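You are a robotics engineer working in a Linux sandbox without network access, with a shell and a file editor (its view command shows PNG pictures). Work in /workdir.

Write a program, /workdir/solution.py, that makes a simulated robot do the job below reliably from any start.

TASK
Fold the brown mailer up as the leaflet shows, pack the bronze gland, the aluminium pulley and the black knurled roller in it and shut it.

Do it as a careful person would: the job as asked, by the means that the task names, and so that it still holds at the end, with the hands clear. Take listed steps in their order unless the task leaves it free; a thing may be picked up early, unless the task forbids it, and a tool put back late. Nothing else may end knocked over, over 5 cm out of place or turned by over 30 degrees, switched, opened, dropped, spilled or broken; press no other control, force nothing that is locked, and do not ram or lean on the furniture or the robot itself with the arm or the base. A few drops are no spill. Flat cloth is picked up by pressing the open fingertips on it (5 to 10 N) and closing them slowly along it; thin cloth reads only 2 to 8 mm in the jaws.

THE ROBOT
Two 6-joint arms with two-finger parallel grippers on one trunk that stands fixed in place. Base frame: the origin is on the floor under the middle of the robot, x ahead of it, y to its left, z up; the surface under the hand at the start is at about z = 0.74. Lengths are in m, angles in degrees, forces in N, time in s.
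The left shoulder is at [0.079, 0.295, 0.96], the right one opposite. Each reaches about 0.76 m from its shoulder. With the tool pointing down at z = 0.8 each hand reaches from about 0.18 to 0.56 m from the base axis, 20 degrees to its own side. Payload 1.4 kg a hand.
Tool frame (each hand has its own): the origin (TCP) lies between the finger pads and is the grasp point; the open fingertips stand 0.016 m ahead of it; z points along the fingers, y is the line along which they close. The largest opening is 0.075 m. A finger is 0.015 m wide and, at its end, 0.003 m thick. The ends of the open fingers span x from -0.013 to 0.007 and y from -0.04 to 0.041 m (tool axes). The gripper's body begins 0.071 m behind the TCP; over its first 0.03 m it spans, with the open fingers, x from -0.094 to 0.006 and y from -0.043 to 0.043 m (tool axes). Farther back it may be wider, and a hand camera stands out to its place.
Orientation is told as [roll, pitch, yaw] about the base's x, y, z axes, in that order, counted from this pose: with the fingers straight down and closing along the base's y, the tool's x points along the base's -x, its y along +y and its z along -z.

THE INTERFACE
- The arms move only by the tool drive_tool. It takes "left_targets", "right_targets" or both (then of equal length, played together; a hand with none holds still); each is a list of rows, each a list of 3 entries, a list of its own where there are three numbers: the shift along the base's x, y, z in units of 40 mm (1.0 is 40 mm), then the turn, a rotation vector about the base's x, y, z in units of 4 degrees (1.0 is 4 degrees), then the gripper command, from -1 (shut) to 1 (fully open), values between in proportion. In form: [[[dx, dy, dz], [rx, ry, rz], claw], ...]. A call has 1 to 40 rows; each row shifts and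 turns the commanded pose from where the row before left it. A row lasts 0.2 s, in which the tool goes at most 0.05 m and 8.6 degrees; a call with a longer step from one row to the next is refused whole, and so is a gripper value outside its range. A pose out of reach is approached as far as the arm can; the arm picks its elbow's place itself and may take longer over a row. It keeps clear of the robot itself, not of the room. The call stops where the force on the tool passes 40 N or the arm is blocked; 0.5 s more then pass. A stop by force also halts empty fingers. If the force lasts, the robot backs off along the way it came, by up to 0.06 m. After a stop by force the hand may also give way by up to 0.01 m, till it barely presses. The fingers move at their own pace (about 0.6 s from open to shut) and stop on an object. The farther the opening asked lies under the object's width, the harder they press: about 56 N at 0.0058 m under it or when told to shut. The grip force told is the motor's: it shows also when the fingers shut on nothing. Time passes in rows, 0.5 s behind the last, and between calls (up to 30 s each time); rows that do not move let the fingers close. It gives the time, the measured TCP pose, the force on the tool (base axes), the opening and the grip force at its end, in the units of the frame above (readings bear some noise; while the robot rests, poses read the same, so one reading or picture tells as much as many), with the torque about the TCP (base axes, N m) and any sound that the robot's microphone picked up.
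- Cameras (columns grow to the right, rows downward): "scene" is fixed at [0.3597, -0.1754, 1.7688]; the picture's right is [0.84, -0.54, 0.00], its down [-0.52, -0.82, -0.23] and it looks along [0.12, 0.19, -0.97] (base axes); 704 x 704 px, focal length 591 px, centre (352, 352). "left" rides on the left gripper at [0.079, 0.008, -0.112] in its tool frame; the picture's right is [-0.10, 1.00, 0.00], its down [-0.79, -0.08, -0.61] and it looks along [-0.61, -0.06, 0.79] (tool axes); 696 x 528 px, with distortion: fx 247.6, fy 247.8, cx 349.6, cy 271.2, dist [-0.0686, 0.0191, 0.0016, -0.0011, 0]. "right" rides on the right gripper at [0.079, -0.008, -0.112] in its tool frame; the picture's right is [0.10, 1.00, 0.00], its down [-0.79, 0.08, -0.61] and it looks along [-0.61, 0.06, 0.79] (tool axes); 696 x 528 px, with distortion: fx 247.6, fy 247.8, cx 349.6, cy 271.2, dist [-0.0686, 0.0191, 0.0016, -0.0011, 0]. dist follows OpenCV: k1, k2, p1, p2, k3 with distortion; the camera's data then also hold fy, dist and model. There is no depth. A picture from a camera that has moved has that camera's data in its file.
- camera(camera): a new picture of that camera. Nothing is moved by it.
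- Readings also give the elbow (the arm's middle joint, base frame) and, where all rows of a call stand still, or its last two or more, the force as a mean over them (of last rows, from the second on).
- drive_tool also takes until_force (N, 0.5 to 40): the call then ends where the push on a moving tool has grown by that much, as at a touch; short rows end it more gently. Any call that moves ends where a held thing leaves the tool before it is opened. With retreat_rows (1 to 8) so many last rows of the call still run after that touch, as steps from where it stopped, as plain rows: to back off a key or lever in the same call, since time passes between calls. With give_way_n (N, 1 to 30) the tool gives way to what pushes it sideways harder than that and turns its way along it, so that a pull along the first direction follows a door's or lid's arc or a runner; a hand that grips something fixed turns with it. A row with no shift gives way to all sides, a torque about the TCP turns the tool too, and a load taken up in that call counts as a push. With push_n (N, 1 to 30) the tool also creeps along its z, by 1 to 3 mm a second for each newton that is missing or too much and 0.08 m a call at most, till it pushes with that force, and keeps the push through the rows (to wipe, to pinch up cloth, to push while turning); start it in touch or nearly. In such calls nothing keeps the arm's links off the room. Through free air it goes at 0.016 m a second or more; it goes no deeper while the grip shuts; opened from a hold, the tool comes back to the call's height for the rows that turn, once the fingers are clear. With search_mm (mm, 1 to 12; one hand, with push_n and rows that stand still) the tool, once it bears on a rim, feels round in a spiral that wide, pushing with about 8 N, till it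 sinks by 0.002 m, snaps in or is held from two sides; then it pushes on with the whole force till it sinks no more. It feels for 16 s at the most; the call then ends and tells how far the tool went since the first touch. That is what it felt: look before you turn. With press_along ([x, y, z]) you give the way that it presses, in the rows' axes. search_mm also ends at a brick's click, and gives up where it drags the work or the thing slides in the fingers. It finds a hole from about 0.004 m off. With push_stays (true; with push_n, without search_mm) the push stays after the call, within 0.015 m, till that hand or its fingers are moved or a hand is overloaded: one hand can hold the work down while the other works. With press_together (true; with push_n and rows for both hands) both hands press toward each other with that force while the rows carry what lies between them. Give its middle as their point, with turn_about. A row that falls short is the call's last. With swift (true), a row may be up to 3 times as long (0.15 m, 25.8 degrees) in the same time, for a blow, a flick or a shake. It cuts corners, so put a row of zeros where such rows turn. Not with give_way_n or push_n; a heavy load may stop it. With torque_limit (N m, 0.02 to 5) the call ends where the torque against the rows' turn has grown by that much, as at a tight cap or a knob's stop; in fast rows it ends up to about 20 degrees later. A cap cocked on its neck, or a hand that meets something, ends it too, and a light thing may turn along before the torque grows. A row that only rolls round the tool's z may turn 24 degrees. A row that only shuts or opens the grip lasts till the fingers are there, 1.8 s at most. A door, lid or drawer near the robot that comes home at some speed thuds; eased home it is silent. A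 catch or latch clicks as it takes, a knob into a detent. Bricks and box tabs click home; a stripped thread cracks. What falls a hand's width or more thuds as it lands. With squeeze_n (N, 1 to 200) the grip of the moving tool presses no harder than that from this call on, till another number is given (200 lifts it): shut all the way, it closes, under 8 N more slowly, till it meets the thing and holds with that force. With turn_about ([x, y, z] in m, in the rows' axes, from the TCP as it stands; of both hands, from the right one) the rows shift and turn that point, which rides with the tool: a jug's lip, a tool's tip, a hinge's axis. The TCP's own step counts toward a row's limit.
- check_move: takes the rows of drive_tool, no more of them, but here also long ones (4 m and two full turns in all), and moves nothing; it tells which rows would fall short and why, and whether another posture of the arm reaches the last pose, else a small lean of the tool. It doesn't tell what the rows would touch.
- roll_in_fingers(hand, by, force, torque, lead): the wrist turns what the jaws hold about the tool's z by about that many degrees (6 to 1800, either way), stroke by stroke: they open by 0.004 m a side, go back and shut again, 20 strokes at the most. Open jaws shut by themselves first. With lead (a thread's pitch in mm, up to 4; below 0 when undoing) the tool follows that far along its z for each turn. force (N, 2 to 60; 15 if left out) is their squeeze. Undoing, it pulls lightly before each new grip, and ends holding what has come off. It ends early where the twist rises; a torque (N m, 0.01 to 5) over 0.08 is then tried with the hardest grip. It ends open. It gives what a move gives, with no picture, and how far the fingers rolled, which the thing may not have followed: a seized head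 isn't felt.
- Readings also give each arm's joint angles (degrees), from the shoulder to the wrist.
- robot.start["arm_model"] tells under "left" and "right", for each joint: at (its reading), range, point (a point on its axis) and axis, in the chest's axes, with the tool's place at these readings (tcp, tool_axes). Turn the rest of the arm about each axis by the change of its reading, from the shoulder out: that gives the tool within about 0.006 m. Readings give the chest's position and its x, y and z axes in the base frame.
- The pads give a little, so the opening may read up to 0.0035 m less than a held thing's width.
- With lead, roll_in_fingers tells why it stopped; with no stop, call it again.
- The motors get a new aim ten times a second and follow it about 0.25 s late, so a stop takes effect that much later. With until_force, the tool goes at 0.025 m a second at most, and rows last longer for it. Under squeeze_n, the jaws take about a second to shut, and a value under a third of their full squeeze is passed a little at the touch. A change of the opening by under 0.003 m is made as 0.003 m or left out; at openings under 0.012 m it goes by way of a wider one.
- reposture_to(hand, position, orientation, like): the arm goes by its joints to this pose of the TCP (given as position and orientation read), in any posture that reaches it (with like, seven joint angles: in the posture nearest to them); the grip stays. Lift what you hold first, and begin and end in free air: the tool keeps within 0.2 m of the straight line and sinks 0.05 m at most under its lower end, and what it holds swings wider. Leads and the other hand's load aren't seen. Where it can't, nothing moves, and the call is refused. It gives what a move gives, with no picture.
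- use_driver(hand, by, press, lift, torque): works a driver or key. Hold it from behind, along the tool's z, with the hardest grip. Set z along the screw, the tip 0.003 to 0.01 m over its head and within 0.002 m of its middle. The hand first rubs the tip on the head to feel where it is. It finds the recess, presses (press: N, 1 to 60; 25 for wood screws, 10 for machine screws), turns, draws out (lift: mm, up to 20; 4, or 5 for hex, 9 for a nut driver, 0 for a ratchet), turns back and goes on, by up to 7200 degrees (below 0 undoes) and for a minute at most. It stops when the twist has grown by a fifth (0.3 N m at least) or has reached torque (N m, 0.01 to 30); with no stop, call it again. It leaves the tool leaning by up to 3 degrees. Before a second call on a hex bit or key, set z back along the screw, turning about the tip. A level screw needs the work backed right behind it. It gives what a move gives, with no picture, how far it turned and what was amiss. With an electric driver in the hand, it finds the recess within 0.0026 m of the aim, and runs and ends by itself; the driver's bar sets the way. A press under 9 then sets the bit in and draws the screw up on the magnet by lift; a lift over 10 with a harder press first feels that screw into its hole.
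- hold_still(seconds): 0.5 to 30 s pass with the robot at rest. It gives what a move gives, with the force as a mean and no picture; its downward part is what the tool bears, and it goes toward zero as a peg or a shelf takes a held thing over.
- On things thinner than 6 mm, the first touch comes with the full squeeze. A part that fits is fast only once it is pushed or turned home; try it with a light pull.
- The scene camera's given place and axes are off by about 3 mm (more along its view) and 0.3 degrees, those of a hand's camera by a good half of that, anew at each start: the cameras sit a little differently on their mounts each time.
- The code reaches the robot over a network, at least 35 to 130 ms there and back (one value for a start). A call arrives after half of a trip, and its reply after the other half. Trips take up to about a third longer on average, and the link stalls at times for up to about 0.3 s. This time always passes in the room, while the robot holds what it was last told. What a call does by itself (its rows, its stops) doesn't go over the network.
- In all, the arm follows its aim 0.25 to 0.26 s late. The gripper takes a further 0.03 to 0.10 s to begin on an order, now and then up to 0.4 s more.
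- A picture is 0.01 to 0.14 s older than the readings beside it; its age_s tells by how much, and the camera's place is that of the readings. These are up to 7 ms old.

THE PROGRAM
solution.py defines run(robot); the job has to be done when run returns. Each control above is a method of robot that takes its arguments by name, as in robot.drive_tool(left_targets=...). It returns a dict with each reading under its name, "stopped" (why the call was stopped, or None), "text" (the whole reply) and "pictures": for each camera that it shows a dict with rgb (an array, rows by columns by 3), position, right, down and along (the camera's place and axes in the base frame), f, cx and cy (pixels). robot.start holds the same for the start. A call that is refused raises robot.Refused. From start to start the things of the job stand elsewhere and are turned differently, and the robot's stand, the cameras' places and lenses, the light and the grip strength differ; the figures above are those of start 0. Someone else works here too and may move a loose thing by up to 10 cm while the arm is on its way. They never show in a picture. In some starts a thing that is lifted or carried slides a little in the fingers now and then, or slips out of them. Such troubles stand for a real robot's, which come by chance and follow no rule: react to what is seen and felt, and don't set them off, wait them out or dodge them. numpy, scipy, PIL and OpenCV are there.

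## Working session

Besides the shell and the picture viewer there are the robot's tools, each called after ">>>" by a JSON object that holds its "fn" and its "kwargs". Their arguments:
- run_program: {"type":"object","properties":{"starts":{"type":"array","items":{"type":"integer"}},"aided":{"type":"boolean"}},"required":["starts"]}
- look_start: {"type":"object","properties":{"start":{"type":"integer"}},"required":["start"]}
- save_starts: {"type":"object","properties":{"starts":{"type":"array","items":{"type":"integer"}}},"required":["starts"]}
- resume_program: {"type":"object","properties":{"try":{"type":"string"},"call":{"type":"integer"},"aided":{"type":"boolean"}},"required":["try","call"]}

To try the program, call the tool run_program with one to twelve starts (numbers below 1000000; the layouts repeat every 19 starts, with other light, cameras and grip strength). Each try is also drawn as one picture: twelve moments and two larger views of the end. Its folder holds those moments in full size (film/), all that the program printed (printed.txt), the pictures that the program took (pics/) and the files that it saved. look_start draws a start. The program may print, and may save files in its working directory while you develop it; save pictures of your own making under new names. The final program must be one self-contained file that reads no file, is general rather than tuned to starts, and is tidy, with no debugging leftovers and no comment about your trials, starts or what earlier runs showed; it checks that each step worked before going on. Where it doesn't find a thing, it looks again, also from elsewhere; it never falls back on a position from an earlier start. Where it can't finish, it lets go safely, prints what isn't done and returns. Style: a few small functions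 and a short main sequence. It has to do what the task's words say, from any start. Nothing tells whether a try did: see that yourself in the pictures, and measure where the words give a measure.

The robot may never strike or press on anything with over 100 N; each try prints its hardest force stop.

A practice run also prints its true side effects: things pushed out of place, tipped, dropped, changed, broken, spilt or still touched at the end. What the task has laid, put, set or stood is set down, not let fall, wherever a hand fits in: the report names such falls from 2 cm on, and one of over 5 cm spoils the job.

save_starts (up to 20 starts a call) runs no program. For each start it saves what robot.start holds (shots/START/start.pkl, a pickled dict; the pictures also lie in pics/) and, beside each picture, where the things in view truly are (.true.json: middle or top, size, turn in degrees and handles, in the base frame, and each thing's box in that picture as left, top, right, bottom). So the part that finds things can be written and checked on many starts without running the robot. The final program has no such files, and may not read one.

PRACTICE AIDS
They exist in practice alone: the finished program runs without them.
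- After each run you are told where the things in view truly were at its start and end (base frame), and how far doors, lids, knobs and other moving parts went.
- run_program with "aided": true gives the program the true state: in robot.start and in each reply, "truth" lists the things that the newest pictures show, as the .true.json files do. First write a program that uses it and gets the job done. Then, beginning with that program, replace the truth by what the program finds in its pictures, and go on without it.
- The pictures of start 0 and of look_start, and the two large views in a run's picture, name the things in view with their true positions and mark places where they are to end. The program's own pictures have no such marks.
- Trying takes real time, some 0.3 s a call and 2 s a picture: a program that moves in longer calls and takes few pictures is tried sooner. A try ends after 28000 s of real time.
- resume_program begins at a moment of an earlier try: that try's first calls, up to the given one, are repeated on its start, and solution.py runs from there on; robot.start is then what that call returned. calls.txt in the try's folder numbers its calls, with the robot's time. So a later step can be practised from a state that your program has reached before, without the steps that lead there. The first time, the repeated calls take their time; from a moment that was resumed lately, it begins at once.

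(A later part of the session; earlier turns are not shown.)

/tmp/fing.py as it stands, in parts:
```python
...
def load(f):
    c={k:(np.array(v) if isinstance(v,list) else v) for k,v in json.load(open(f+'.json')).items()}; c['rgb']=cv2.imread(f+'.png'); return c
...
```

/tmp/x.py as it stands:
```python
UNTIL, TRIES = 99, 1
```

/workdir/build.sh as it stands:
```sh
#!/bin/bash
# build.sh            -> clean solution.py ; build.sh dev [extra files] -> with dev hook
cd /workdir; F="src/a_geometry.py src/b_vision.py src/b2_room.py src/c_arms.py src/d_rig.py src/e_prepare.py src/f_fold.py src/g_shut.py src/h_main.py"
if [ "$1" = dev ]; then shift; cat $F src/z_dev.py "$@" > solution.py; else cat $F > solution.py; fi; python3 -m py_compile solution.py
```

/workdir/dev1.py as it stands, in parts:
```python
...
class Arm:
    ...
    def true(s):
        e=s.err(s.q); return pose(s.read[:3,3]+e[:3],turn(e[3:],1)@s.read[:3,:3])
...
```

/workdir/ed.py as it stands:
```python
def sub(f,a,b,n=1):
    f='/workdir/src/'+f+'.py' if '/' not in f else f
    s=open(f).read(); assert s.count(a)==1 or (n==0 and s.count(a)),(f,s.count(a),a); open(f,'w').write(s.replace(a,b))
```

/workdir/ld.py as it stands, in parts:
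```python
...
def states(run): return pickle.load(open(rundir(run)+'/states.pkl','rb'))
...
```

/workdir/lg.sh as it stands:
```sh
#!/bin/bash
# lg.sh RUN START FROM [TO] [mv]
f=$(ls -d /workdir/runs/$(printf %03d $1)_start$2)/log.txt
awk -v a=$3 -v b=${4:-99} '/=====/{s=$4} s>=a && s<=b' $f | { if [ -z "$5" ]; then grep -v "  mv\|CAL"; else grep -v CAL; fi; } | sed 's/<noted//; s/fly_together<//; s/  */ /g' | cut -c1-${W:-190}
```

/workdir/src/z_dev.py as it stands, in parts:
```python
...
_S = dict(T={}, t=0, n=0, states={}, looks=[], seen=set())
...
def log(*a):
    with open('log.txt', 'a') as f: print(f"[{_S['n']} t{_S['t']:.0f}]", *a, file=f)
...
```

>>> {"fn": "run_program", "kwargs": {"starts": [19,10,16,5], "aided": true}}

```text
start 19: the program ran to its end; ended at 115 s after 93 calls; force stops 0; side effects: none; picture: runs/083_start19/film.png
truly, at the start (base frame, m): brown mailer middle [0.438, 0.074, 0.741], turned -60.0 degrees; bronze gland middle [0.469, 0.304, 0.748], turned 146.0 degrees; brown mailer inside top [0.442, 0.076, 0.743], turned -60.0 degrees; aluminium pulley middle [0.77, 0.261, 0.748], turned 176.0 degrees; black knurled roller middle [0.632, -0.307, 0.748], turned 83.0 degrees; brown mailer left inner wall middle [0.336, 0.25, 0.741], turned to 0.0 degrees (shut 90.0, open 0.0); brown mailer right front ear middle [0.423, -0.072, 0.741], turned to -0.0 degrees (shut 90.0, open 0.0); brown mailer left wall top middle [0.354, 0.22, 0.741], turned to 0.0 degrees (shut 90.0, open 0.0); brown mailer left outer wall middle [0.372, 0.188, 0.741], turned to -0.0 degrees (shut 90.0, open 0.0); brown mailer left front ear middle [0.305, 0.134, 0.741], turned to -0.0 degrees (shut 90.0, open 0.0); brown mailer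 front wall middle [0.363, 0.031, 0.741], turned to 0.0 degrees (shut 90.0, open 0.0); brown mailer left back ear middle [0.453, 0.22, 0.741], turned to 0.0 degrees (shut 90.0, open 0.0); brown mailer right outer wall middle [0.504, -0.04, 0.741], turned to -0.0 degrees (shut 90.0, open 0.0); brown mailer right wall top middle [0.522, -0.071, 0.741], turned to 0.0 degrees (shut 90.0, open 0.0); brown mailer right inner wall middle [0.54, -0.102, 0.741], turned to 0.0 degrees (shut 90.0, open 0.0); brown mailer left lid wing middle [0.532, 0.257, 0.741], turned to 0.0 degrees (shut 90.0, open 0.0)
truly, at the end (base frame, m): brown mailer middle [0.37, 0.046, 0.742], turned -43.0 degrees; bronze gland middle [0.365, 0.434, 0.748], turned 170.0 degrees; brown mailer inside top [0.373, 0.049, 0.743], turned -43.0 degrees; aluminium pulley middle [0.77, 0.261, 0.748], turned 176.0 degrees; black knurled roller middle [0.632, -0.307, 0.748], turned 83.0 degrees; brown mailer left lid wing middle [0.407, 0.248, 0.742], turned to 0.0 degrees (shut 90.0, open 0.0); brown mailer left back ear middle [0.342, 0.19, 0.742], turned to 0.0 degrees (shut 90.0, open 0.0); brown mailer lid middle [0.488, 0.171, 0.742], turned to -0.0 degrees (shut 90.0, open 0.0); brown mailer left outer wall middle [0.274, 0.136, 0.742], turned to 0.0 degrees (shut 90.0, open 0.0); brown mailer back wall middle [0.43, 0.109, 0.742], turned to -0.0 degrees (shut 90.0, open 0.0); brown mailer left wall top middle [0.248, 0.161, 0.742], turned to 0.0 degrees (shut 90.0, open 0.0); brown mailer left inner wall middle [0.222, 0.185, 0.742], turned to 0.0 degrees (shut 90.0, open 0.0); brown mailer right front ear middle [0.398, -0.098, 0.742], turned to 0.0 degrees (shut 90.0, open 0.0); brown mailer tuck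 flap middle [0.544, 0.231, 0.741], turned to 0.0 degrees (shut 90.0, open 0.0); brown mailer right inner wall middle [0.518, -0.094, 0.742], turned to 0.0 degrees (shut 90.0, open 0.0); brown mailer right wall top middle [0.492, -0.069, 0.742], turned to 0.0 degrees (shut 90.0, open 0.0)
truly, parts that move: brown mailer left inner wall turns from 90 (shut) to 0 (open) degrees: 0 at the start, 0 to 0 on the way, 0 at the end; brown mailer right front ear turns from 90 (shut) to 0 (open) degrees: -0 at the start, -0 to -0 on the way, 0 at the end; brown mailer left wall top turns from 90 (shut) to 0 (open) degrees: 0 at the start, 0 to 0 on the way, 0 at the end; brown mailer left outer wall turns from 90 (shut) to 0 (open) degrees: -0 at the start, -0 to -0 on the way, 0 at the end; brown mailer left front ear turns from 90 (shut) to 0 (open) degrees: -0 at the start, -0 to -0 on the way, -0 at the end; brown mailer front wall turns from 90 (shut) to 0 (open) degrees: 0 at the start, 0 to 0 on the way, 0 at the end; brown mailer left back ear turns from 90 (shut) to 0 (open) degrees: 0 at the start, 0 to 0 on the way, 0 at the end; brown mailer right outer wall turns from 90 (shut) to 0 (open) degrees: -0 at the start, -0 to -0 on the way, 0 at the end
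t104 3 put the aluminium pulley aside: the aluminium pulley cannot be picked up
GAVE UP
k None t 115

start 10: the program ran to its end; ended at 92 s after 73 calls; force stops 1, the hardest at 40 N; side effects: none; picture: runs/083_start10/film.png
truly, at the start (base frame, m): brown mailer middle [0.371, 0.037, 0.741], turned -101.0 degrees; bronze gland middle [0.336, 0.265, 0.748], turned -47.0 degrees; brown mailer inside top [0.375, 0.036, 0.743], turned -101.0 degrees; aluminium pulley middle [0.535, 0.243, 0.748], turned -148.0 degrees; black knurled roller middle [0.556, -0.235, 0.748], turned 101.0 degrees; brown mailer right outer wall middle [0.346, -0.092, 0.741], turned to -0.0 degrees (shut 90.0, open 0.0); brown mailer left front ear middle [0.31, 0.17, 0.741], turned to -0.0 degrees (shut 90.0, open 0.0); brown mailer right wall top middle [0.339, -0.128, 0.741], turned to 0.0 degrees (shut 90.0, open 0.0); brown mailer left outer wall middle [0.397, 0.166, 0.741], turned to -0.0 degrees (shut 90.0, open 0.0); brown mailer left wall top middle [0.404, 0.201, 0.741], turned to 0.0 degrees (shut 90.0, open 0.0); brown mailer right front ear middle [0.265, -0.064, 0.741], turned to -0.0 degrees (shut 90.0, open 0.0); brown mailer right inner wall middle [0.333, -0.163, 0.741], turned to 0.0 degrees (shut 90.0, open 0.0); brown mailer left inner wall middle [0.41, 0.236, 0.741], turned to 0.0 degrees (shut 90.0, open 0.0); brown mailer right back ear middle [0.433, -0.096, 0.741], turned to 0.0 degrees (shut 90.0, open 0.0); brown mailer left back ear middle [0.478, 0.137, 0.741], turned to 0.0 degrees (shut 90.0, open 0.0); brown mailer front wall middle [0.286, 0.053, 0.741], turned to 0.0 degrees (shut 90.0, open 0.0)
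truly, at the end (base frame, m): brown mailer middle [0.371, 0.037, 0.741], turned -101.0 degrees; bronze gland middle [0.37, 0.442, 0.748], turned -28.0 degrees; brown mailer inside top [0.375, 0.036, 0.743], turned -101.0 degrees; aluminium pulley middle [0.471, 0.444, 0.748], turned -123.0 degrees; black knurled roller middle [0.556, -0.235, 0.748], turned 101.0 degrees; brown mailer left inner wall middle [0.41, 0.236, 0.741], turned to 0.0 degrees (shut 90.0, open 0.0); brown mailer left wall top middle [0.404, 0.201, 0.741], turned to 0.0 degrees (shut 90.0, open 0.0); brown mailer left outer wall middle [0.397, 0.166, 0.741], turned to -0.0 degrees (shut 90.0, open 0.0); brown mailer right inner wall middle [0.333, -0.163, 0.741], turned to 0.0 degrees (shut 90.0, open 0.0); brown mailer left front ear middle [0.31, 0.17, 0.741], turned to -0.0 degrees (shut 90.0, open 0.0); brown mailer right wall top middle [0.339, -0.128, 0.741], turned to 0.0 degrees (shut 90.0, open 0.0); brown mailer left back ear middle [0.478, 0.137, 0.741], turned to 0.0 degrees (shut 90.0, open 0.0); brown mailer right outer wall middle [0.346, -0.092, 0.741], turned to -0.0 degrees (shut 90.0, open 0.0); brown mailer right back ear middle [0.433, -0.096, 0.741], turned to 0.0 degrees (shut 90.0, open 0.0); brown mailer right lid wing middle [0.519, -0.106, 0.741], turned to 0.0 degrees (shut 90.0, open 0.0); brown mailer right front ear middle [0.265, -0.064, 0.741], turned to -0.0 degrees (shut 90.0, open 0.0)
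truly, parts that move: brown mailer right outer wall turns from 90 (shut) to 0 (open) degrees: -0 at the start, -0 to -0 on the way, -0 at the end; brown mailer left front ear turns from 90 (shut) to 0 (open) degrees: -0 at the start, -0 to -0 on the way, -0 at the end; brown mailer right wall top turns from 90 (shut) to 0 (open) degrees: 0 at the start, 0 to 0 on the way, 0 at the end; brown mailer left outer wall turns from 90 (shut) to 0 (open) degrees: -0 at the start, -0 to -0 on the way, -0 at the end; brown mailer left wall top turns from 90 (shut) to 0 (open) degrees: 0 at the start, 0 to 0 on the way, 0 at the end; brown mailer right front ear turns from 90 (shut) to 0 (open) degrees: -0 at the start, -0 to -0 on the way, -0 at the end; brown mailer right inner wall turns from 90 (shut) to 0 (open) degrees: 0 at the start, 0 to 0 on the way, 0 at the end; brown mailer left inner wall turns from 90 (shut) to 0 (open) degrees: 0 at the start, 0 to 0 on the way, 0 at the end
t81 3 put the aluminium pulley aside: stopped in row 5 (left hand): the force on the tool passed its limit at 40 N (the readings
GAVE UP
k None t 92

start 16: the program ran to its end; ended at 182 s after 147 calls; force stops 1, the hardest at 40 N; side effects: none; picture: runs/083_start16/film.png
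truly, at the start (base frame, m): brown mailer middle [0.313, 0.054, 0.741], turned -97.0 degrees; bronze gland middle [0.54, 0.201, 0.748], turned 119.0 degrees; brown mailer inside top [0.317, 0.054, 0.743], turned -97.0 degrees; aluminium pulley middle [0.314, 0.379, 0.748], turned 23.0 degrees; black knurled roller middle [0.449, -0.222, 0.748], turned 167.0 degrees; brown mailer left wall top middle [0.334, 0.221, 0.741], turned to 0.0 degrees (shut 90.0, open 0.0); brown mailer left outer wall middle [0.329, 0.184, 0.741], turned to -0.0 degrees (shut 90.0, open 0.0); brown mailer left inner wall middle [0.338, 0.256, 0.741], turned to 0.0 degrees (shut 90.0, open 0.0); brown mailer left back ear middle [0.413, 0.161, 0.741], turned to 0.0 degrees (shut 90.0, open 0.0); brown mailer left front ear middle [0.243, 0.183, 0.741], turned to -0.0 degrees (shut 90.0, open 0.0); brown mailer right outer wall middle [0.297, -0.076, 0.741], turned to -0.0 degrees (shut 90.0, open 0.0); brown mailer right front ear middle [0.213, -0.053, 0.741], turned to -0.0 degrees (shut 90.0, open 0.0); brown mailer right wall top middle [0.292, -0.113, 0.741], turned to 0.0 degrees (shut 90.0, open 0.0); brown mailer front wall middle [0.227, 0.065, 0.741], turned to 0.0 degrees (shut 90.0, open 0.0); brown mailer right inner wall middle [0.288, -0.148, 0.741], turned to 0.0 degrees (shut 90.0, open 0.0); brown mailer right back ear middle [0.383, -0.075, 0.741], turned to 0.0 degrees (shut 90.0, open 0.0)
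truly, at the end (base frame, m): brown mailer middle [0.319, 0.051, 0.742], turned -99.0 degrees; bronze gland middle [0.366, 0.457, 0.748], turned 153.0 degrees; brown mailer inside top [0.323, 0.05, 0.743], turned -99.0 degrees; aluminium pulley middle [0.452, 0.435, 0.748], turned 56.0 degrees; black knurled roller middle [0.369, -0.442, 0.748], turned 131.0 degrees; brown mailer left inner wall middle [0.349, 0.252, 0.742], turned to 0.1 degrees (shut 90.0, open 0.0); brown mailer left wall top middle [0.344, 0.217, 0.742], turned to -0.1 degrees (shut 90.0, open 0.0); brown mailer left outer wall middle [0.339, 0.181, 0.742], turned to 0.0 degrees (shut 90.0, open 0.0); brown mailer left back ear middle [0.421, 0.155, 0.742], turned to 0.0 degrees (shut 90.0, open 0.0); brown mailer right inner wall middle [0.288, -0.151, 0.742], turned to 0.0 degrees (shut 90.0, open 0.0); brown mailer left front ear middle [0.252, 0.181, 0.742], turned to 0.0 degrees (shut 90.0, open 0.0); brown mailer right wall top middle [0.293, -0.115, 0.742], turned to 0.0 degrees (shut 90.0, open 0.0); brown mailer right back ear middle [0.385, -0.08, 0.742], turned to 0.0 degrees (shut 90.0, open 0.0); brown mailer left lid wing middle [0.506, 0.135, 0.742], turned to 0.0 degrees (shut 90.0, open 0.0); brown mailer right outer wall middle [0.299, -0.079, 0.742], turned to 0.0 degrees (shut 90.0, open 0.0); brown mailer right lid wing middle [0.472, -0.086, 0.741], turned to -0.0 degrees (shut 90.0, open 0.0)
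truly, parts that move: brown mailer left wall top turns from 90 (shut) to 0 (open) degrees: 0 at the start, -0.1 to 0 on the way, -0.1 at the end; brown mailer left outer wall turns from 90 (shut) to 0 (open) degrees: -0 at the start, -0 to -0 on the way, 0 at the end; brown mailer left inner wall turns from 90 (shut) to 0 (open) degrees: 0 at the start, 0 to 0.1 on the way, 0.1 at the end; brown mailer left back ear turns from 90 (shut) to 0 (open) degrees: 0 at the start, 0 to 0 on the way, 0 at the end; brown mailer left front ear turns from 90 (shut) to 0 (open) degrees: -0 at the start, -0 to -0 on the way, 0 at the end; brown mailer right outer wall turns from 90 (shut) to 0 (open) degrees: -0 at the start, -0 to -0 on the way, 0 at the end; brown mailer right front ear turns from 90 (shut) to 0 (open) degrees: -0 at the start, -0 to -0 on the way, 0 at the end; brown mailer right wall top turns from 90 (shut) to 0 (open) degrees: 0 at the start, 0 to 0 on the way, 0 at the end
t169 5 turn the mailer: stopped in row 7 (left hand): the force on the tool passed its limit at 40 N (the readings
GAVE UP
k None t 182

start 5: the program ran to its end; ended at 261 s after 197 calls; force stops 0; side effects: none; picture: runs/083_start5/film.png
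truly, at the start (base frame, m): brown mailer middle [0.394, 0.085, 0.741], turned -47.0 degrees; bronze gland middle [0.487, 0.342, 0.748], turned -77.0 degrees; brown mailer inside top [0.397, 0.087, 0.743], turned -47.0 degrees; aluminium pulley middle [0.339, 0.38, 0.748], turned 89.0 degrees; black knurled roller middle [0.581, -0.125, 0.748], turned 164.0 degrees; brown mailer front wall middle [0.331, 0.025, 0.741], turned to 0.0 degrees (shut 90.0, open 0.0); brown mailer left back ear middle [0.375, 0.23, 0.741], turned to 0.0 degrees (shut 90.0, open 0.0); brown mailer left lid wing middle [0.443, 0.284, 0.741], turned to 0.0 degrees (shut 90.0, open 0.0); brown mailer left inner wall middle [0.254, 0.233, 0.741], turned to 0.0 degrees (shut 90.0, open 0.0); brown mailer right front ear middle [0.413, -0.061, 0.741], turned to -0.0 degrees (shut 90.0, open 0.0); brown mailer left wall top middle [0.279, 0.207, 0.741], turned to 0.0 degrees (shut 90.0, open 0.0); brown mailer left outer wall middle [0.304, 0.18, 0.741], turned to -0.0 degrees (shut 90.0, open 0.0); brown mailer left front ear middle [0.25, 0.112, 0.741], turned to -0.0 degrees (shut 90.0, open 0.0); brown mailer right outer wall middle [0.484, -0.011, 0.741], turned to -0.0 degrees (shut 90.0, open 0.0); brown mailer lid middle [0.52, 0.203, 0.741], turned to -0.0 degrees (shut 90.0, open 0.0); brown mailer back wall middle [0.458, 0.144, 0.741], turned to -0.0 degrees (shut 90.0, open 0.0)
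truly, at the end (base frame, m): brown mailer middle [0.361, 0.005, 0.744], turned -89.0 degrees; bronze gland middle [0.458, 0.441, 0.748], turned -63.0 degrees; brown mailer inside top [0.365, 0.005, 0.745], turned -89.0 degrees; aluminium pulley middle [0.369, 0.441, 0.748], turned 98.0 degrees; black knurled roller middle [0.37, -0.434, 0.748], turned 121.0 degrees; brown mailer right inner wall middle [0.365, -0.199, 0.744], turned to 0.0 degrees (shut 90.0, open 0.0); brown mailer left inner wall middle [0.356, 0.208, 0.744], turned to 0.0 degrees (shut 90.0, open 0.0); brown mailer right wall top middle [0.364, -0.163, 0.744], turned to 0.1 degrees (shut 90.0, open 0.0); brown mailer left wall top middle [0.357, 0.173, 0.744], turned to -0.0 degrees (shut 90.0, open 0.0); brown mailer right front ear middle [0.303, -0.115, 0.778], turned to -13.2 degrees (shut 90.0, open 0.0); brown mailer left front ear middle [0.298, 0.122, 0.778], turned to -13.2 degrees (shut 90.0, open 0.0); brown mailer right outer wall middle [0.364, -0.127, 0.744], turned to 0.1 degrees (shut 90.0, open 0.0); brown mailer left outer wall middle [0.358, 0.136, 0.744], turned to 0.1 degrees (shut 90.0, open 0.0); brown mailer left back ear middle [0.444, 0.126, 0.742], turned to 0.0 degrees (shut 90.0, open 0.0); brown mailer right back ear middle [0.449, -0.112, 0.742], turned to 0.3 degrees (shut 90.0, open 0.0); brown mailer left lid wing middle [0.531, 0.12, 0.742], turned to -0.0 degrees (shut 90.0, open 0.0)
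truly, parts that move: brown mailer front wall turns from 90 (shut) to 0 (open) degrees: 0 at the start, 0 to 147 on the way, 85.9 at the end; brown mailer left back ear turns from 90 (shut) to 0 (open) degrees: 0 at the start, 0 to 0 on the way, 0 at the end; brown mailer left lid wing turns from 90 (shut) to 0 (open) degrees: 0 at the start, 0 to 0 on the way, -0 at the end; brown mailer left inner wall turns from 90 (shut) to 0 (open) degrees: 0 at the start, 0 to 0 on the way, 0 at the end; brown mailer right front ear turns from 90 (shut) to 0 (open) degrees: -0 at the start, -27.9 to -0 on the way, -13.2 at the end; brown mailer left wall top turns from 90 (shut) to 0 (open) degrees: 0 at the start, 0 to 0 on the way, -0 at the end; brown mailer left outer wall turns from 90 (shut) to 0 (open) degrees: -0 at the start, -0 to 0.1 on the way, 0.1 at the end; brown mailer left front ear turns from 90 (shut) to 0 (open) degrees: -0 at the start, -27.9 to -0 on the way, -13.2 at the end
t248 8 raise the back wall: the back wall did not lift
GAVE UP
k 0.65 t 261
```

```bash
cd /workdir; W=150 ./lg.sh 83 19 3 3 mv | head -22; W=150 ./lg.sh 83 10 3 3 mv | head -30;  W=170 ./lg.sh 83 16 5 5 mv | head -40; W=150 ./lg.sh 83 5 7 8 mv | head -40; grep -h ERRORS runs/083*/log.txt | sed 's/.*edge/edge/'
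```

```text
[53 t61] ===== 3 put the aluminium pulley aside k None
[54 t65] mv fly l [688.2 268.2 104.7] e[0.9 2.1 5.3]
[57 t66] PARTS see_again<pick_up alumi [770. 264.] e[0. 3.]
[58 t68] mv fly l [757. 264.7 27. ] e[0.9 2. 2.5]
[59 t72] mv move<draw_in l [672.1 269. 17. ] e[-3.5 2.1 -9.1] F[-2. 0.1 -4. ]
[60 t74] mv fly l [672.1 269. 57. ] e[ 0.7 0.3 -4.7]
[61 t75] mv fly l [630.6 271.1 108.5] e[ 1.9 -0. 8.3]
[64 t77] PARTS see_again<pick_up alumi [770.1 264.1] e[0.1 3.1]
[65 t79] mv fly l [688.3 268.2 104.7] e[-0. -0.3 3.9]
[68 t80] PARTS see_again<pick_up alumi [770.1 264.1] e[0.1 3.1]
[69 t82] mv fly l [757.1 264.7 27. ] e[ 1. -0.2 -0.2]
[70 t86] mv move<draw_in l [672.2 269. 17. ] e[-1.4 0.5 -9.4] F[-2. 0.1 -4. ]
[71 t88] mv fly l [672.2 269. 57. ] e[ 0.4 -0.9 -10.9]
[72 t89] mv fly l [630.6 271.1 108.6] e[3.3 0.8 2.5]
[75 t91] PARTS see_again<pick_up alumi [770.2 264.1] e[0.2 3.1]
[76 t93] mv fly l [688.4 268.2 104.7] e[1.9 1. 0.7]
[79 t94] PARTS see_again<pick_up alumi [770.2 264.1] e[0.2 3.1]
[80 t96] mv fly l [757.2 264.8 27. ] e[-0.9 -0.6 -0.1]
[81 t100] mv move<draw_in l [672.3 269. 17. ] e[-2.6 -0.1 -9.5] F[-2. 0.1 -4. ]
[82 t101] mv fly l [672.3 269. 57. ] e[-2. 0. -9.5]
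[83 t103] mv fly l [630.7 271.2 108.6] e[4. 0.4 5.3]
[86 t104] PARTS see_again<pick_up alumi [770.3 264.1] e[0.3 3.1]
[57 t68] ===== 3 put the aluminium pulley aside k None
[58 t71] mv fly l [527.3 241.7 60.8] e[ 1.9 -1. 3.8]
[61 t72] PARTS see_again<pick_up alumi [534. 240.] e[-1. -3.]
[62 t74] mv move<pick_up l [535.8 239.8 2. ] e[-7.4 1.6 -0.2] F[ 0. 0. -1.5]
[63 t76] jaws l 0 -> 49.0 52.4
[64 t77] mv move<pick_up l [535.8 239.8 32. ] e[-5.6 1.6 -8.5]
[65 t80] mv move<park l [456.7 440.6 32. ] e[-3.8 -1.2 -5.9]
[66 t81] !! stopped in row 5 (left hand): the force on the tool passed its limit at 40 N (the readings are from after the stop); the commanded pose is
[66 t81] FAILED stopped in row 5 (left hand): the force on the tool passed its limit at 40 N (the readings are from after the stop); the commanded pos
[66 t81] EXC stopped in row 5 (left hand): the force on the tool passed its limit at 40 N (the readings are from after the stop); the commanded pose i
[67 t82] mv move<let_go l [-415.9 9.8 19.1] e[-1.5 0.8 -0.3]
[68 t84] jaws l 0 -> 0.0 36.4
[69 t86] mv fly l [-404.5 -8.8 186.5] e[-0.1 -1.2 -7.5]
[70 t87] mv move<let_go r [262.3 53.5 158.3] e[ 0.5 0.1 -0.5]
[71 t88] jaws r 75.0 -> 75.0 0.1
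[72 t90] mv fly r [299.7 45.3 261.9] e[ 1. -0.9 -4.1]
[73 t92] mv stand_by l [-235. -20. 160.] e[-3.5 1.6 1.7] r [235. -20. 160.] e[2.2 0.9 3. ]
[73 t92] END
[132 t157] ===== 5 turn the mailer k None
[133 t160] mv stand_by l [-235. -20. 160.] e[-2.8 -1.1 1.1] r [235. -20. 160.] e[ 2.1 -0.2 -0.8]
[137 t161] LOOK slide_sideways [314.1 59.4 -97.3] [-0.9 3.4 -0.3] sh0.98 
[138 t165] mv stroke l [312.9 271.3 9. ] e[3.1 0.6 6. ] r [473.5 -73.8 9. ] e[2. 0.7 3.9]
[139 t167] mv stroke<slide_sideways l [312.9 271.3 2. ] e[-11.5 2.2 1.7] F[ 0. 0. -9.] r [473.5 -73.8 2. ] e[-4. -2.5 2.6] F[ 0. 0. -9.]
[140 t169] !! stopped in row 7 (left hand): the force on the tool passed its limit at 40 N (the readings are from after the stop); the commanded pose is now the measured 
[140 t169] FAILED stopped in row 7 (left hand): the force on the tool passed its limit at 40 N (the readings are from after the stop); the commanded pose is now the measu
[140 t169] EXC stopped in row 7 (left hand): the force on the tool passed its limit at 40 N (the readings are from after the stop); the commanded pose is now the measured
[141 t170] mv move<let_go l [-207.3 -27.2 4.3] e[-0. 0.1 0.2]
[142 t171] jaws l 0 -> 0.0 0.0
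[143 t174] mv fly l [-224.8 -39.2 186.7] e[ 1.1 0.6 -3.6]
[144 t174] mv move<let_go r [139. 175.1 7.6] e[ 2.5 -1.2 -0.9]
[145 t176] jaws r 0 -> 0.0 44.3
[146 t178] mv fly r [166.8 165.9 183.6] e[ 2.8 -4.1 -7.2]
[147 t182] mv stand_by l [-235. -20. 160.] e[0.3 0.7 3.4] r [235. -20. 160.] e[0.1 0.4 1.8]
[147 t182] END
[161 t204] ===== 7 turn the mailer back k 0.6450923786617382
[162 t207] mv fly l [-25. -55.8 83.5] e[ 1.6 -1.2 -1.1]
[163 t208] mv fly l [-25. -55.8 43.5] e[-0.4 -1. -0.7]
[164 t211] jaws l 0 -> 2.5 16.0
[165 t214] mv move<carry l [-82. -64.9 40.5] e[ 3.1 -0.2 -0.7]
[166 t215] mv move<let_go_upward l [-23.9 -52.4 39.8] e[-0.4 0.6 -0.2]
[167 t217] jaws l 36 -> 35.7 0.0
[168 t218] mv fly l [-23.9 -52.4 109.8] e[-2.9 -0.1 -6.2]
[169 t221] mv stand_by l [-235. -20. 160.] e[-1.3 -0.3 -1.6] r [235. -20. 160.] e[ 0. 0.5 -0.3]
[173 t223] LOOK carry [356.9 0.7 -88.8] [-1.1 -4.3 0.2] sh0.95 F=85 lfe=-13 rfe=-13
[173 t223] ===== 8 raise the back wall k 0.6450923786617382
[176 t223] LOOK raise_back [356.9 0.8 -88.8] [-1.1 -4.2 0.2] sh0.95 F=85 lfe=-13 rfe=-13
[177 t227] mv fly l [-130. 235. 60.] e[-1.5 -0.2 1.9]
[178 t228] jaws r 70 -> 70.1 0.1
[179 t232] mv fly r [109. 48.9 18. ] e[-0.7 1.3 4.6]
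[180 t232] mv fly r [109. 48.9 9. ] e[-0.9 0.9 2.9]
[181 t233] mv fly r [109. 48.9 9. ] e[ 0.6 -0. -0.1]
[182 t236] mv move<pinch_up r [109. 48.9 3. ] e[-0.7 -3. -2.5] F[ 0. -4. -24.]
[183 t242] jaws r 0 -> 66.1 14.8
[184 t244] mv move<pinch_up r [109. 48.9 3. ] e[ 0.2 -4.4 -3.2] F[ 0. -4. -24.]
[185 t245] mv move<pinch_up r [109. 48.9 3. ] e[ 0.7 -5.8 -3.2] F[ 0. -4. -24.]
[186 t246] mv move<pinch_up r [109. 48.9 3. ] e[ 1.6 -8. -5.3] F[ 0. -4. -24.]
[190 t248] LOOK raise_back [358.3 0.4 -88.6] [-0.7 -4.6 0.4] tilt1 sh0.96 F=85 lfe=-11 rfe=-14
[190 t248] FAILED the back wall did not lift
[190 t248] EXC the back wall did not lift
[191 t249] mv move<let_go l [-130.9 235.6 62.3] e[-1.8 1.6 1.7]
[192 t250] jaws l 0 -> 0.0 46.3
[193 t252] mv fly l [-187.1 212.7 154.8] e[-0.1 -0.6 -7.4]
[194 t254] mv move<let_go r [111.6 52.5 0.5] e[-0.8 4.3 4.6]
[195 t255] jaws r 0 -> 0.0 44.2
[196 t258] mv fly r [110.3 34.9 187.7] e[ 2.5 0.4 -6.4]
[197 t261] mv stand_by l [-235. -20. 160.] e[0.3 2.9 0. ] r [235. -20. 160.] e[-0.4 -0.3 -2.7]
[197 t261] END
edge 228.0 limit [736. 728. 720. 896. 896.]
edge 184.0 limit [896. 668. 644. 624. 604.]
edge 280.0 limit [784. 796. 804. 816. 896.]
edge 180.0 limit [896. 660. 656. 652. 648.]
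```

```bash
cd /workdir; sed -n '64,67p' runs/083_start10/calls.txt; ls runs/083_start5/pics/*.png | tail -4; python3 - <<'E'
from PIL import Image
import glob,json
f=sorted(glob.glob('runs/083_start5/pics/*.png'))[-3:]
W=Image.new('RGB',(1400,1060))
W.paste(Image.open(f[0]).crop((150,200,500,464)).resize((700,528)),(0,0)); W.paste(Image.open(f[1]),(700,0)); W.paste(Image.open(f[2]),(0,530)); W.paste(Image.open(f[2]).crop((230,150,462,326)).resize((696,528)),(700,530))
W.save('v/a.png')
import numpy as np
R=[]
for s in range(19):
    g=glob.glob(f'shots/{s}/**/*scene.true.json',recursive=True)
    if not g: continue
    t=json.load(open(g[0])); t=t['things'] if isinstance(t,dict) else t
    for x in t:
        if x['name'].split()[-1] in('gland','pulley','roller'):
            c=1000*np.array(x['centre']); R.append((int(np.hypot(c[0]-60,abs(c[1])-300)),s,x['name'].split()[-1]))
print(sorted(R)[-12:])
E
```

```text
64 77.1 s drive_tool
65 79.5 s drive_tool
66 81.0 s drive_tool
67 82.4 s drive_tool
runs/083_start5/pics/199_right.png
runs/083_start5/pics/212_scene.png
runs/083_start5/pics/213_left.png
runs/083_start5/pics/214_right.png
[(496, 1, 'pulley'), (500, 10, 'roller'), (502, 2, 'pulley'), (510, 9, 'roller'), (546, 11, 'gland'), (547, 7, 'pulley'), (549, 5, 'roller'), (561, 6, 'gland'), (572, 0, 'roller'), (578, 11, 'roller'), (586, 12, 'roller'), (711, 0, 'pulley')]
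```

View /workdir/v/a.png

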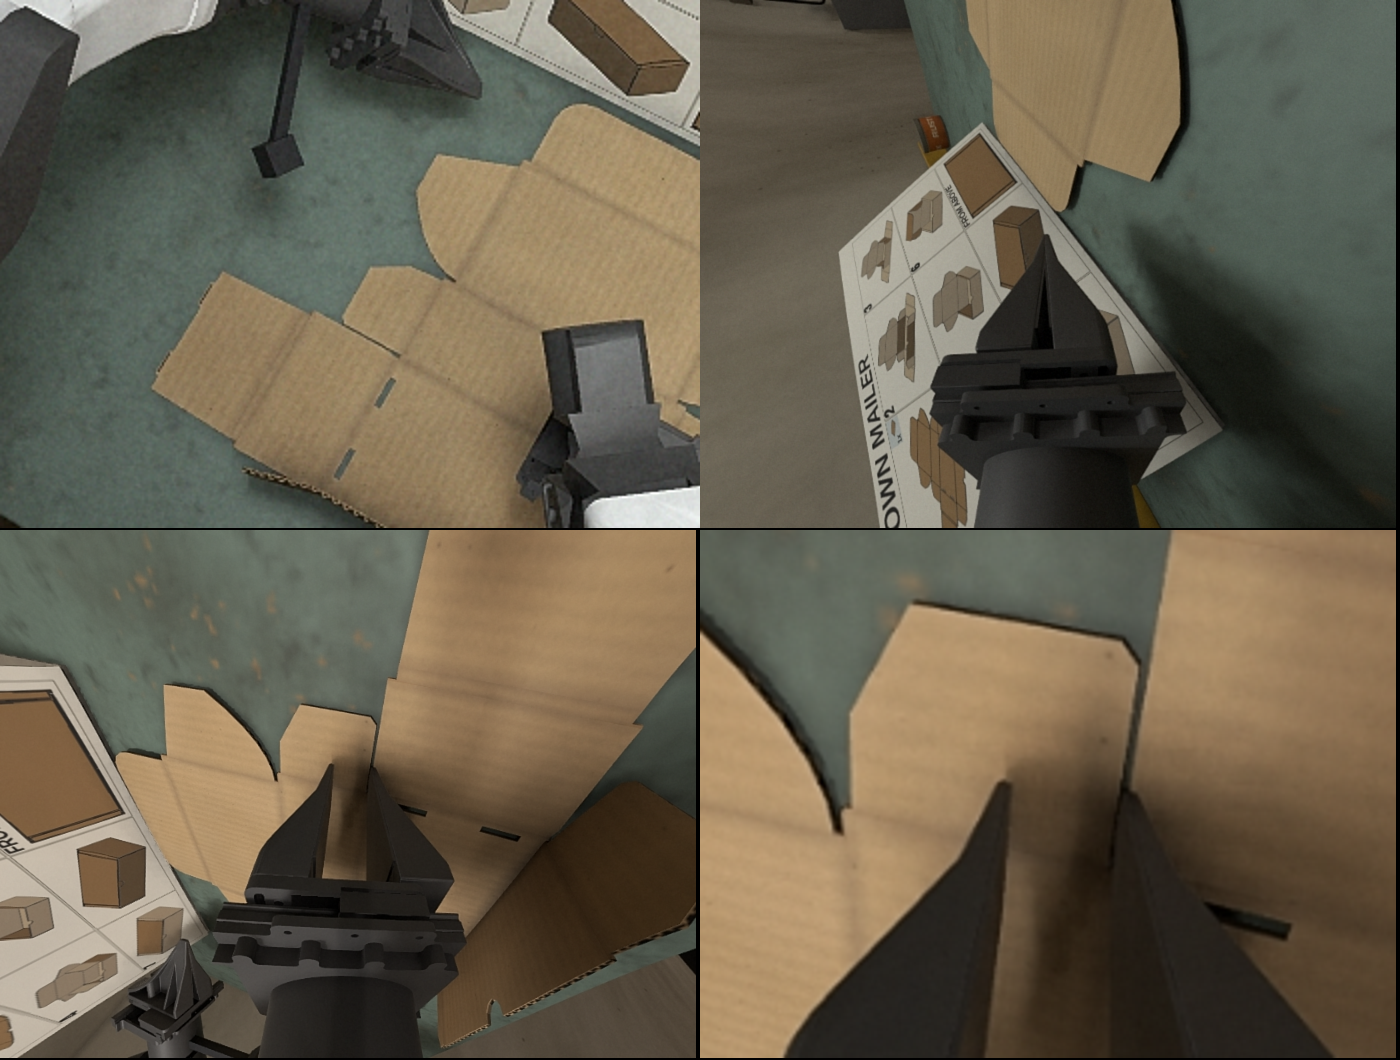

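```bash
cd /workdir; cat > rs.py <<'E'
"""rs.py RUN START STEP [UNTIL] [TRIES] -> /tmp/x.py with the state, builds, prints the call to resume from"""
import sys, pickle, base64, zlib, os
run, start, step = map(int, sys.argv[1:4]); until = int(sys.argv[4]) if len(sys.argv) > 4 else 99; tries = int(sys.argv[5]) if len(sys.argv) > 5 else 1
d = f'runs/{run:03d}_start{start}'; n, t, s = pickle.load(open(d+'/states.pkl', 'rb'))['states'][step]
open('/tmp/x.py', 'w').write(f"FROM, UNTIL, TRIES = {int(os.environ.get('FROM', step))}, {until}, {tries}\nSTATE = {base64.b64encode(zlib.compress(s))!r}\n")
os.system('./build.sh dev /tmp/x.py '+os.environ.get('X', '')); print(d[5:], 'call', n, 't', round(t))
E
python3 - <<'E'
from ed import sub
sub('z_dev',"    _S['r'] = r\n","    if r['stopped']: log('  STOP', *[(k, r[k]) for k in r if k.endswith(('ft_force', 'position', 'joint angles', 'opening')) and 'chest' not in k], r['stopped'])\n    _S['r'] = r\n")
E
python3 rs.py 83 16 5 5; ls runs/083_start16/film | tail -3
```

```text
083_start16 call 132 t 157
09_138s.png
10_161s.png
11_182s.png
```

>>> {"fn": "resume_program", "kwargs": {"try": "083_start16", "call": 132, "aided": true}}

```text
start 16: the program ran to its end; ended at 182 s after 15 calls; force stops 1, the hardest at 40 N; side effects: none; picture: runs/084_start16/film.png
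truly, at the start (base frame, m): brown mailer middle [0.313, 0.054, 0.741], turned -97.0 degrees; bronze gland middle [0.54, 0.201, 0.748], turned 119.0 degrees; brown mailer inside top [0.317, 0.054, 0.743], turned -97.0 degrees; aluminium pulley middle [0.314, 0.379, 0.748], turned 23.0 degrees; black knurled roller middle [0.449, -0.222, 0.748], turned 167.0 degrees; brown mailer left wall top middle [0.334, 0.221, 0.741], turned to 0.0 degrees (shut 90.0, open 0.0); brown mailer left outer wall middle [0.329, 0.184, 0.741], turned to -0.0 degrees (shut 90.0, open 0.0); brown mailer left inner wall middle [0.338, 0.256, 0.741], turned to 0.0 degrees (shut 90.0, open 0.0); brown mailer left back ear middle [0.413, 0.161, 0.741], turned to 0.0 degrees (shut 90.0, open 0.0); brown mailer left front ear middle [0.243, 0.183, 0.741], turned to -0.0 degrees (shut 90.0, open 0.0); brown mailer right outer wall middle [0.297, -0.076, 0.741], turned to -0.0 degrees (shut 90.0, open 0.0); brown mailer right front ear middle [0.213, -0.053, 0.741], turned to -0.0 degrees (shut 90.0, open 0.0); brown mailer right wall top middle [0.292, -0.113, 0.741], turned to 0.0 degrees (shut 90.0, open 0.0); brown mailer front wall middle [0.227, 0.065, 0.741], turned to 0.0 degrees (shut 90.0, open 0.0); brown mailer right inner wall middle [0.288, -0.148, 0.741], turned to 0.0 degrees (shut 90.0, open 0.0); brown mailer right back ear middle [0.383, -0.075, 0.741], turned to 0.0 degrees (shut 90.0, open 0.0)
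truly, at the end (base frame, m): brown mailer middle [0.316, 0.054, 0.742], turned -98.0 degrees; bronze gland middle [0.366, 0.457, 0.748], turned 153.0 degrees; brown mailer inside top [0.32, 0.053, 0.743], turned -98.0 degrees; aluminium pulley middle [0.452, 0.435, 0.748], turned 56.0 degrees; black knurled roller middle [0.369, -0.442, 0.748], turned 131.0 degrees; brown mailer left inner wall middle [0.344, 0.255, 0.742], turned to 0.1 degrees (shut 90.0, open 0.0); brown mailer left wall top middle [0.339, 0.22, 0.742], turned to -0.1 degrees (shut 90.0, open 0.0); brown mailer left outer wall middle [0.334, 0.184, 0.742], turned to 0.0 degrees (shut 90.0, open 0.0); brown mailer left back ear middle [0.417, 0.16, 0.742], turned to 0.0 degrees (shut 90.0, open 0.0); brown mailer right inner wall middle [0.289, -0.148, 0.742], turned to 0.0 degrees (shut 90.0, open 0.0); brown mailer left front ear middle [0.247, 0.183, 0.742], turned to 0.0 degrees (shut 90.0, open 0.0); brown mailer right wall top middle [0.293, -0.113, 0.742], turned to 0.0 degrees (shut 90.0, open 0.0); brown mailer left lid wing middle [0.502, 0.141, 0.742], turned to 0.0 degrees (shut 90.0, open 0.0); brown mailer right back ear middle [0.385, -0.076, 0.742], turned to 0.0 degrees (shut 90.0, open 0.0); brown mailer right outer wall middle [0.298, -0.077, 0.742], turned to 0.0 degrees (shut 90.0, open 0.0); brown mailer right lid wing middle [0.472, -0.08, 0.742], turned to 0.0 degrees (shut 90.0, open 0.0)
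truly, parts that move: brown mailer left wall top turns from 90 (shut) to 0 (open) degrees: 0 at the start, -0.1 to 0 on the way, -0.1 at the end; brown mailer left outer wall turns from 90 (shut) to 0 (open) degrees: -0 at the start, -0 to -0 on the way, 0 at the end; brown mailer left inner wall turns from 90 (shut) to 0 (open) degrees: 0 at the start, 0 to 0.1 on the way, 0.1 at the end; brown mailer left back ear turns from 90 (shut) to 0 (open) degrees: 0 at the start, 0 to 0 on the way, 0 at the end; brown mailer left front ear turns from 90 (shut) to 0 (open) degrees: -0 at the start, -0 to -0 on the way, 0 at the end; brown mailer right outer wall turns from 90 (shut) to 0 (open) degrees: -0 at the start, -0 to -0 on the way, 0 at the end; brown mailer right front ear turns from 90 (shut) to 0 (open) degrees: -0 at the start, -0 to -0 on the way, 0 at the end; brown mailer right wall top turns from 90 (shut) to 0 (open) degrees: 0 at the start, 0 to 0 on the way, 0 at the end
t169 5 turn the mailer: stopped in row 6 (left hand): the force on the tool passed its limit at 40 N (the readings
GAVE UP
k None t 182
```

```bash
cd /workdir && ls && wc -l src/*.py && ./lg.sh 84 16 5 5 mv | tail -60
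```

```text
__pycache__
build.sh
c2.py
c3.py
c4.py
cal.py
dev0.py
dev1.py
dry.py
dry2.py
e.py
ed.py
fit0.py
geo.py
hand.py
ld.py
lg.sh
mk.sh
mont.py
off.py
oldset.py
pics
rect.py
res.py
rs.py
runs
shots
solution.py
src
start0
state.py
v
  197 src/a_geometry.py
   79 src/b2_room.py
  200 src/b_vision.py
  142 src/c_arms.py
  148 src/d_rig.py
  239 src/e_prepare.py
  392 src/f_fold.py
  153 src/g_shut.py
   58 src/h_main.py
   79 src/z_dev.py
 1687 total
[132 t0] ===== 5 turn the mailer k None
[133 t160] mv stand_by l [-235. -20. 160.] e[-2.5 -0.9 1.3] r [235. -20. 160.] e[ 2.6 0.4 -1.3]
[137 t161] LOOK slide_sideways [314.2 59.3 -97.3] [-0.8 3.3 -0.3] sh0.98 
[138 t165] mv stroke l [313. 271.2 9. ] e[ 2.6 -1.2 5.8] r [473.7 -73.9 9. ] e[ 1.4 -0.1 3.7]
[139 t167] mv stroke<slide_sideways l [313. 271.2 2. ] e[-11.1 1.9 1.6] F[ 0. 0. -9.] r [473.7 -73.9 2. ] e[-4. -2.5 2.5] F[ 0. 0. -9.]
[140 t169] !! stopped in row 6 (left hand): the force on the tool passed its limit at 40 N (the readings are from after the stop); the commanded pose is now the measured one
[140 t169] STOP ('left_position', [0.3099, 0.2671, 0.7614]) ('left_ft_force', [-0.2, -1.0, 1.2]) ('left_opening', 0.0) ('left_joint angles', [4.7, 12.5, 0.0, 149.5, 7.0, 71.2, -82.8]) ('righ
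[140 t169] FAILED stopped in row 6 (left hand): the force on the tool passed its limit at 40 N (the readings are from after the stop); the commanded pose is now the measured one
[140 t169] EXC stopped in row 6 (left hand): the force on the tool passed its limit at 40 N (the readings are from after the stop); the commanded pose is now the measured one
[141 t170] mv move<let_go l [-208.2 -33.5 5.4] e[ 0.1 -0.2 -1. ]
[142 t171] jaws l 0 -> 0.0 0.1
[143 t174] mv fly l [-226.4 -46.4 186.4] e[ 0.7 -1.7 -6.6]
[144 t174] mv move<let_go r [126.9 174.8 9.1] e[ 1.5 -0.3 0.8]
[145 t176] jaws r 0 -> 0.0 44.5
[146 t178] mv fly r [155.3 165.6 183.3] e[ 3.7 -4. -9.6]
[147 t182] mv stand_by l [-235. -20. 160.] e[ 0.1 -0.8 1.8] r [235. -20. 160.] e[-1. 0.2 2.2]
[147 t182] END
```

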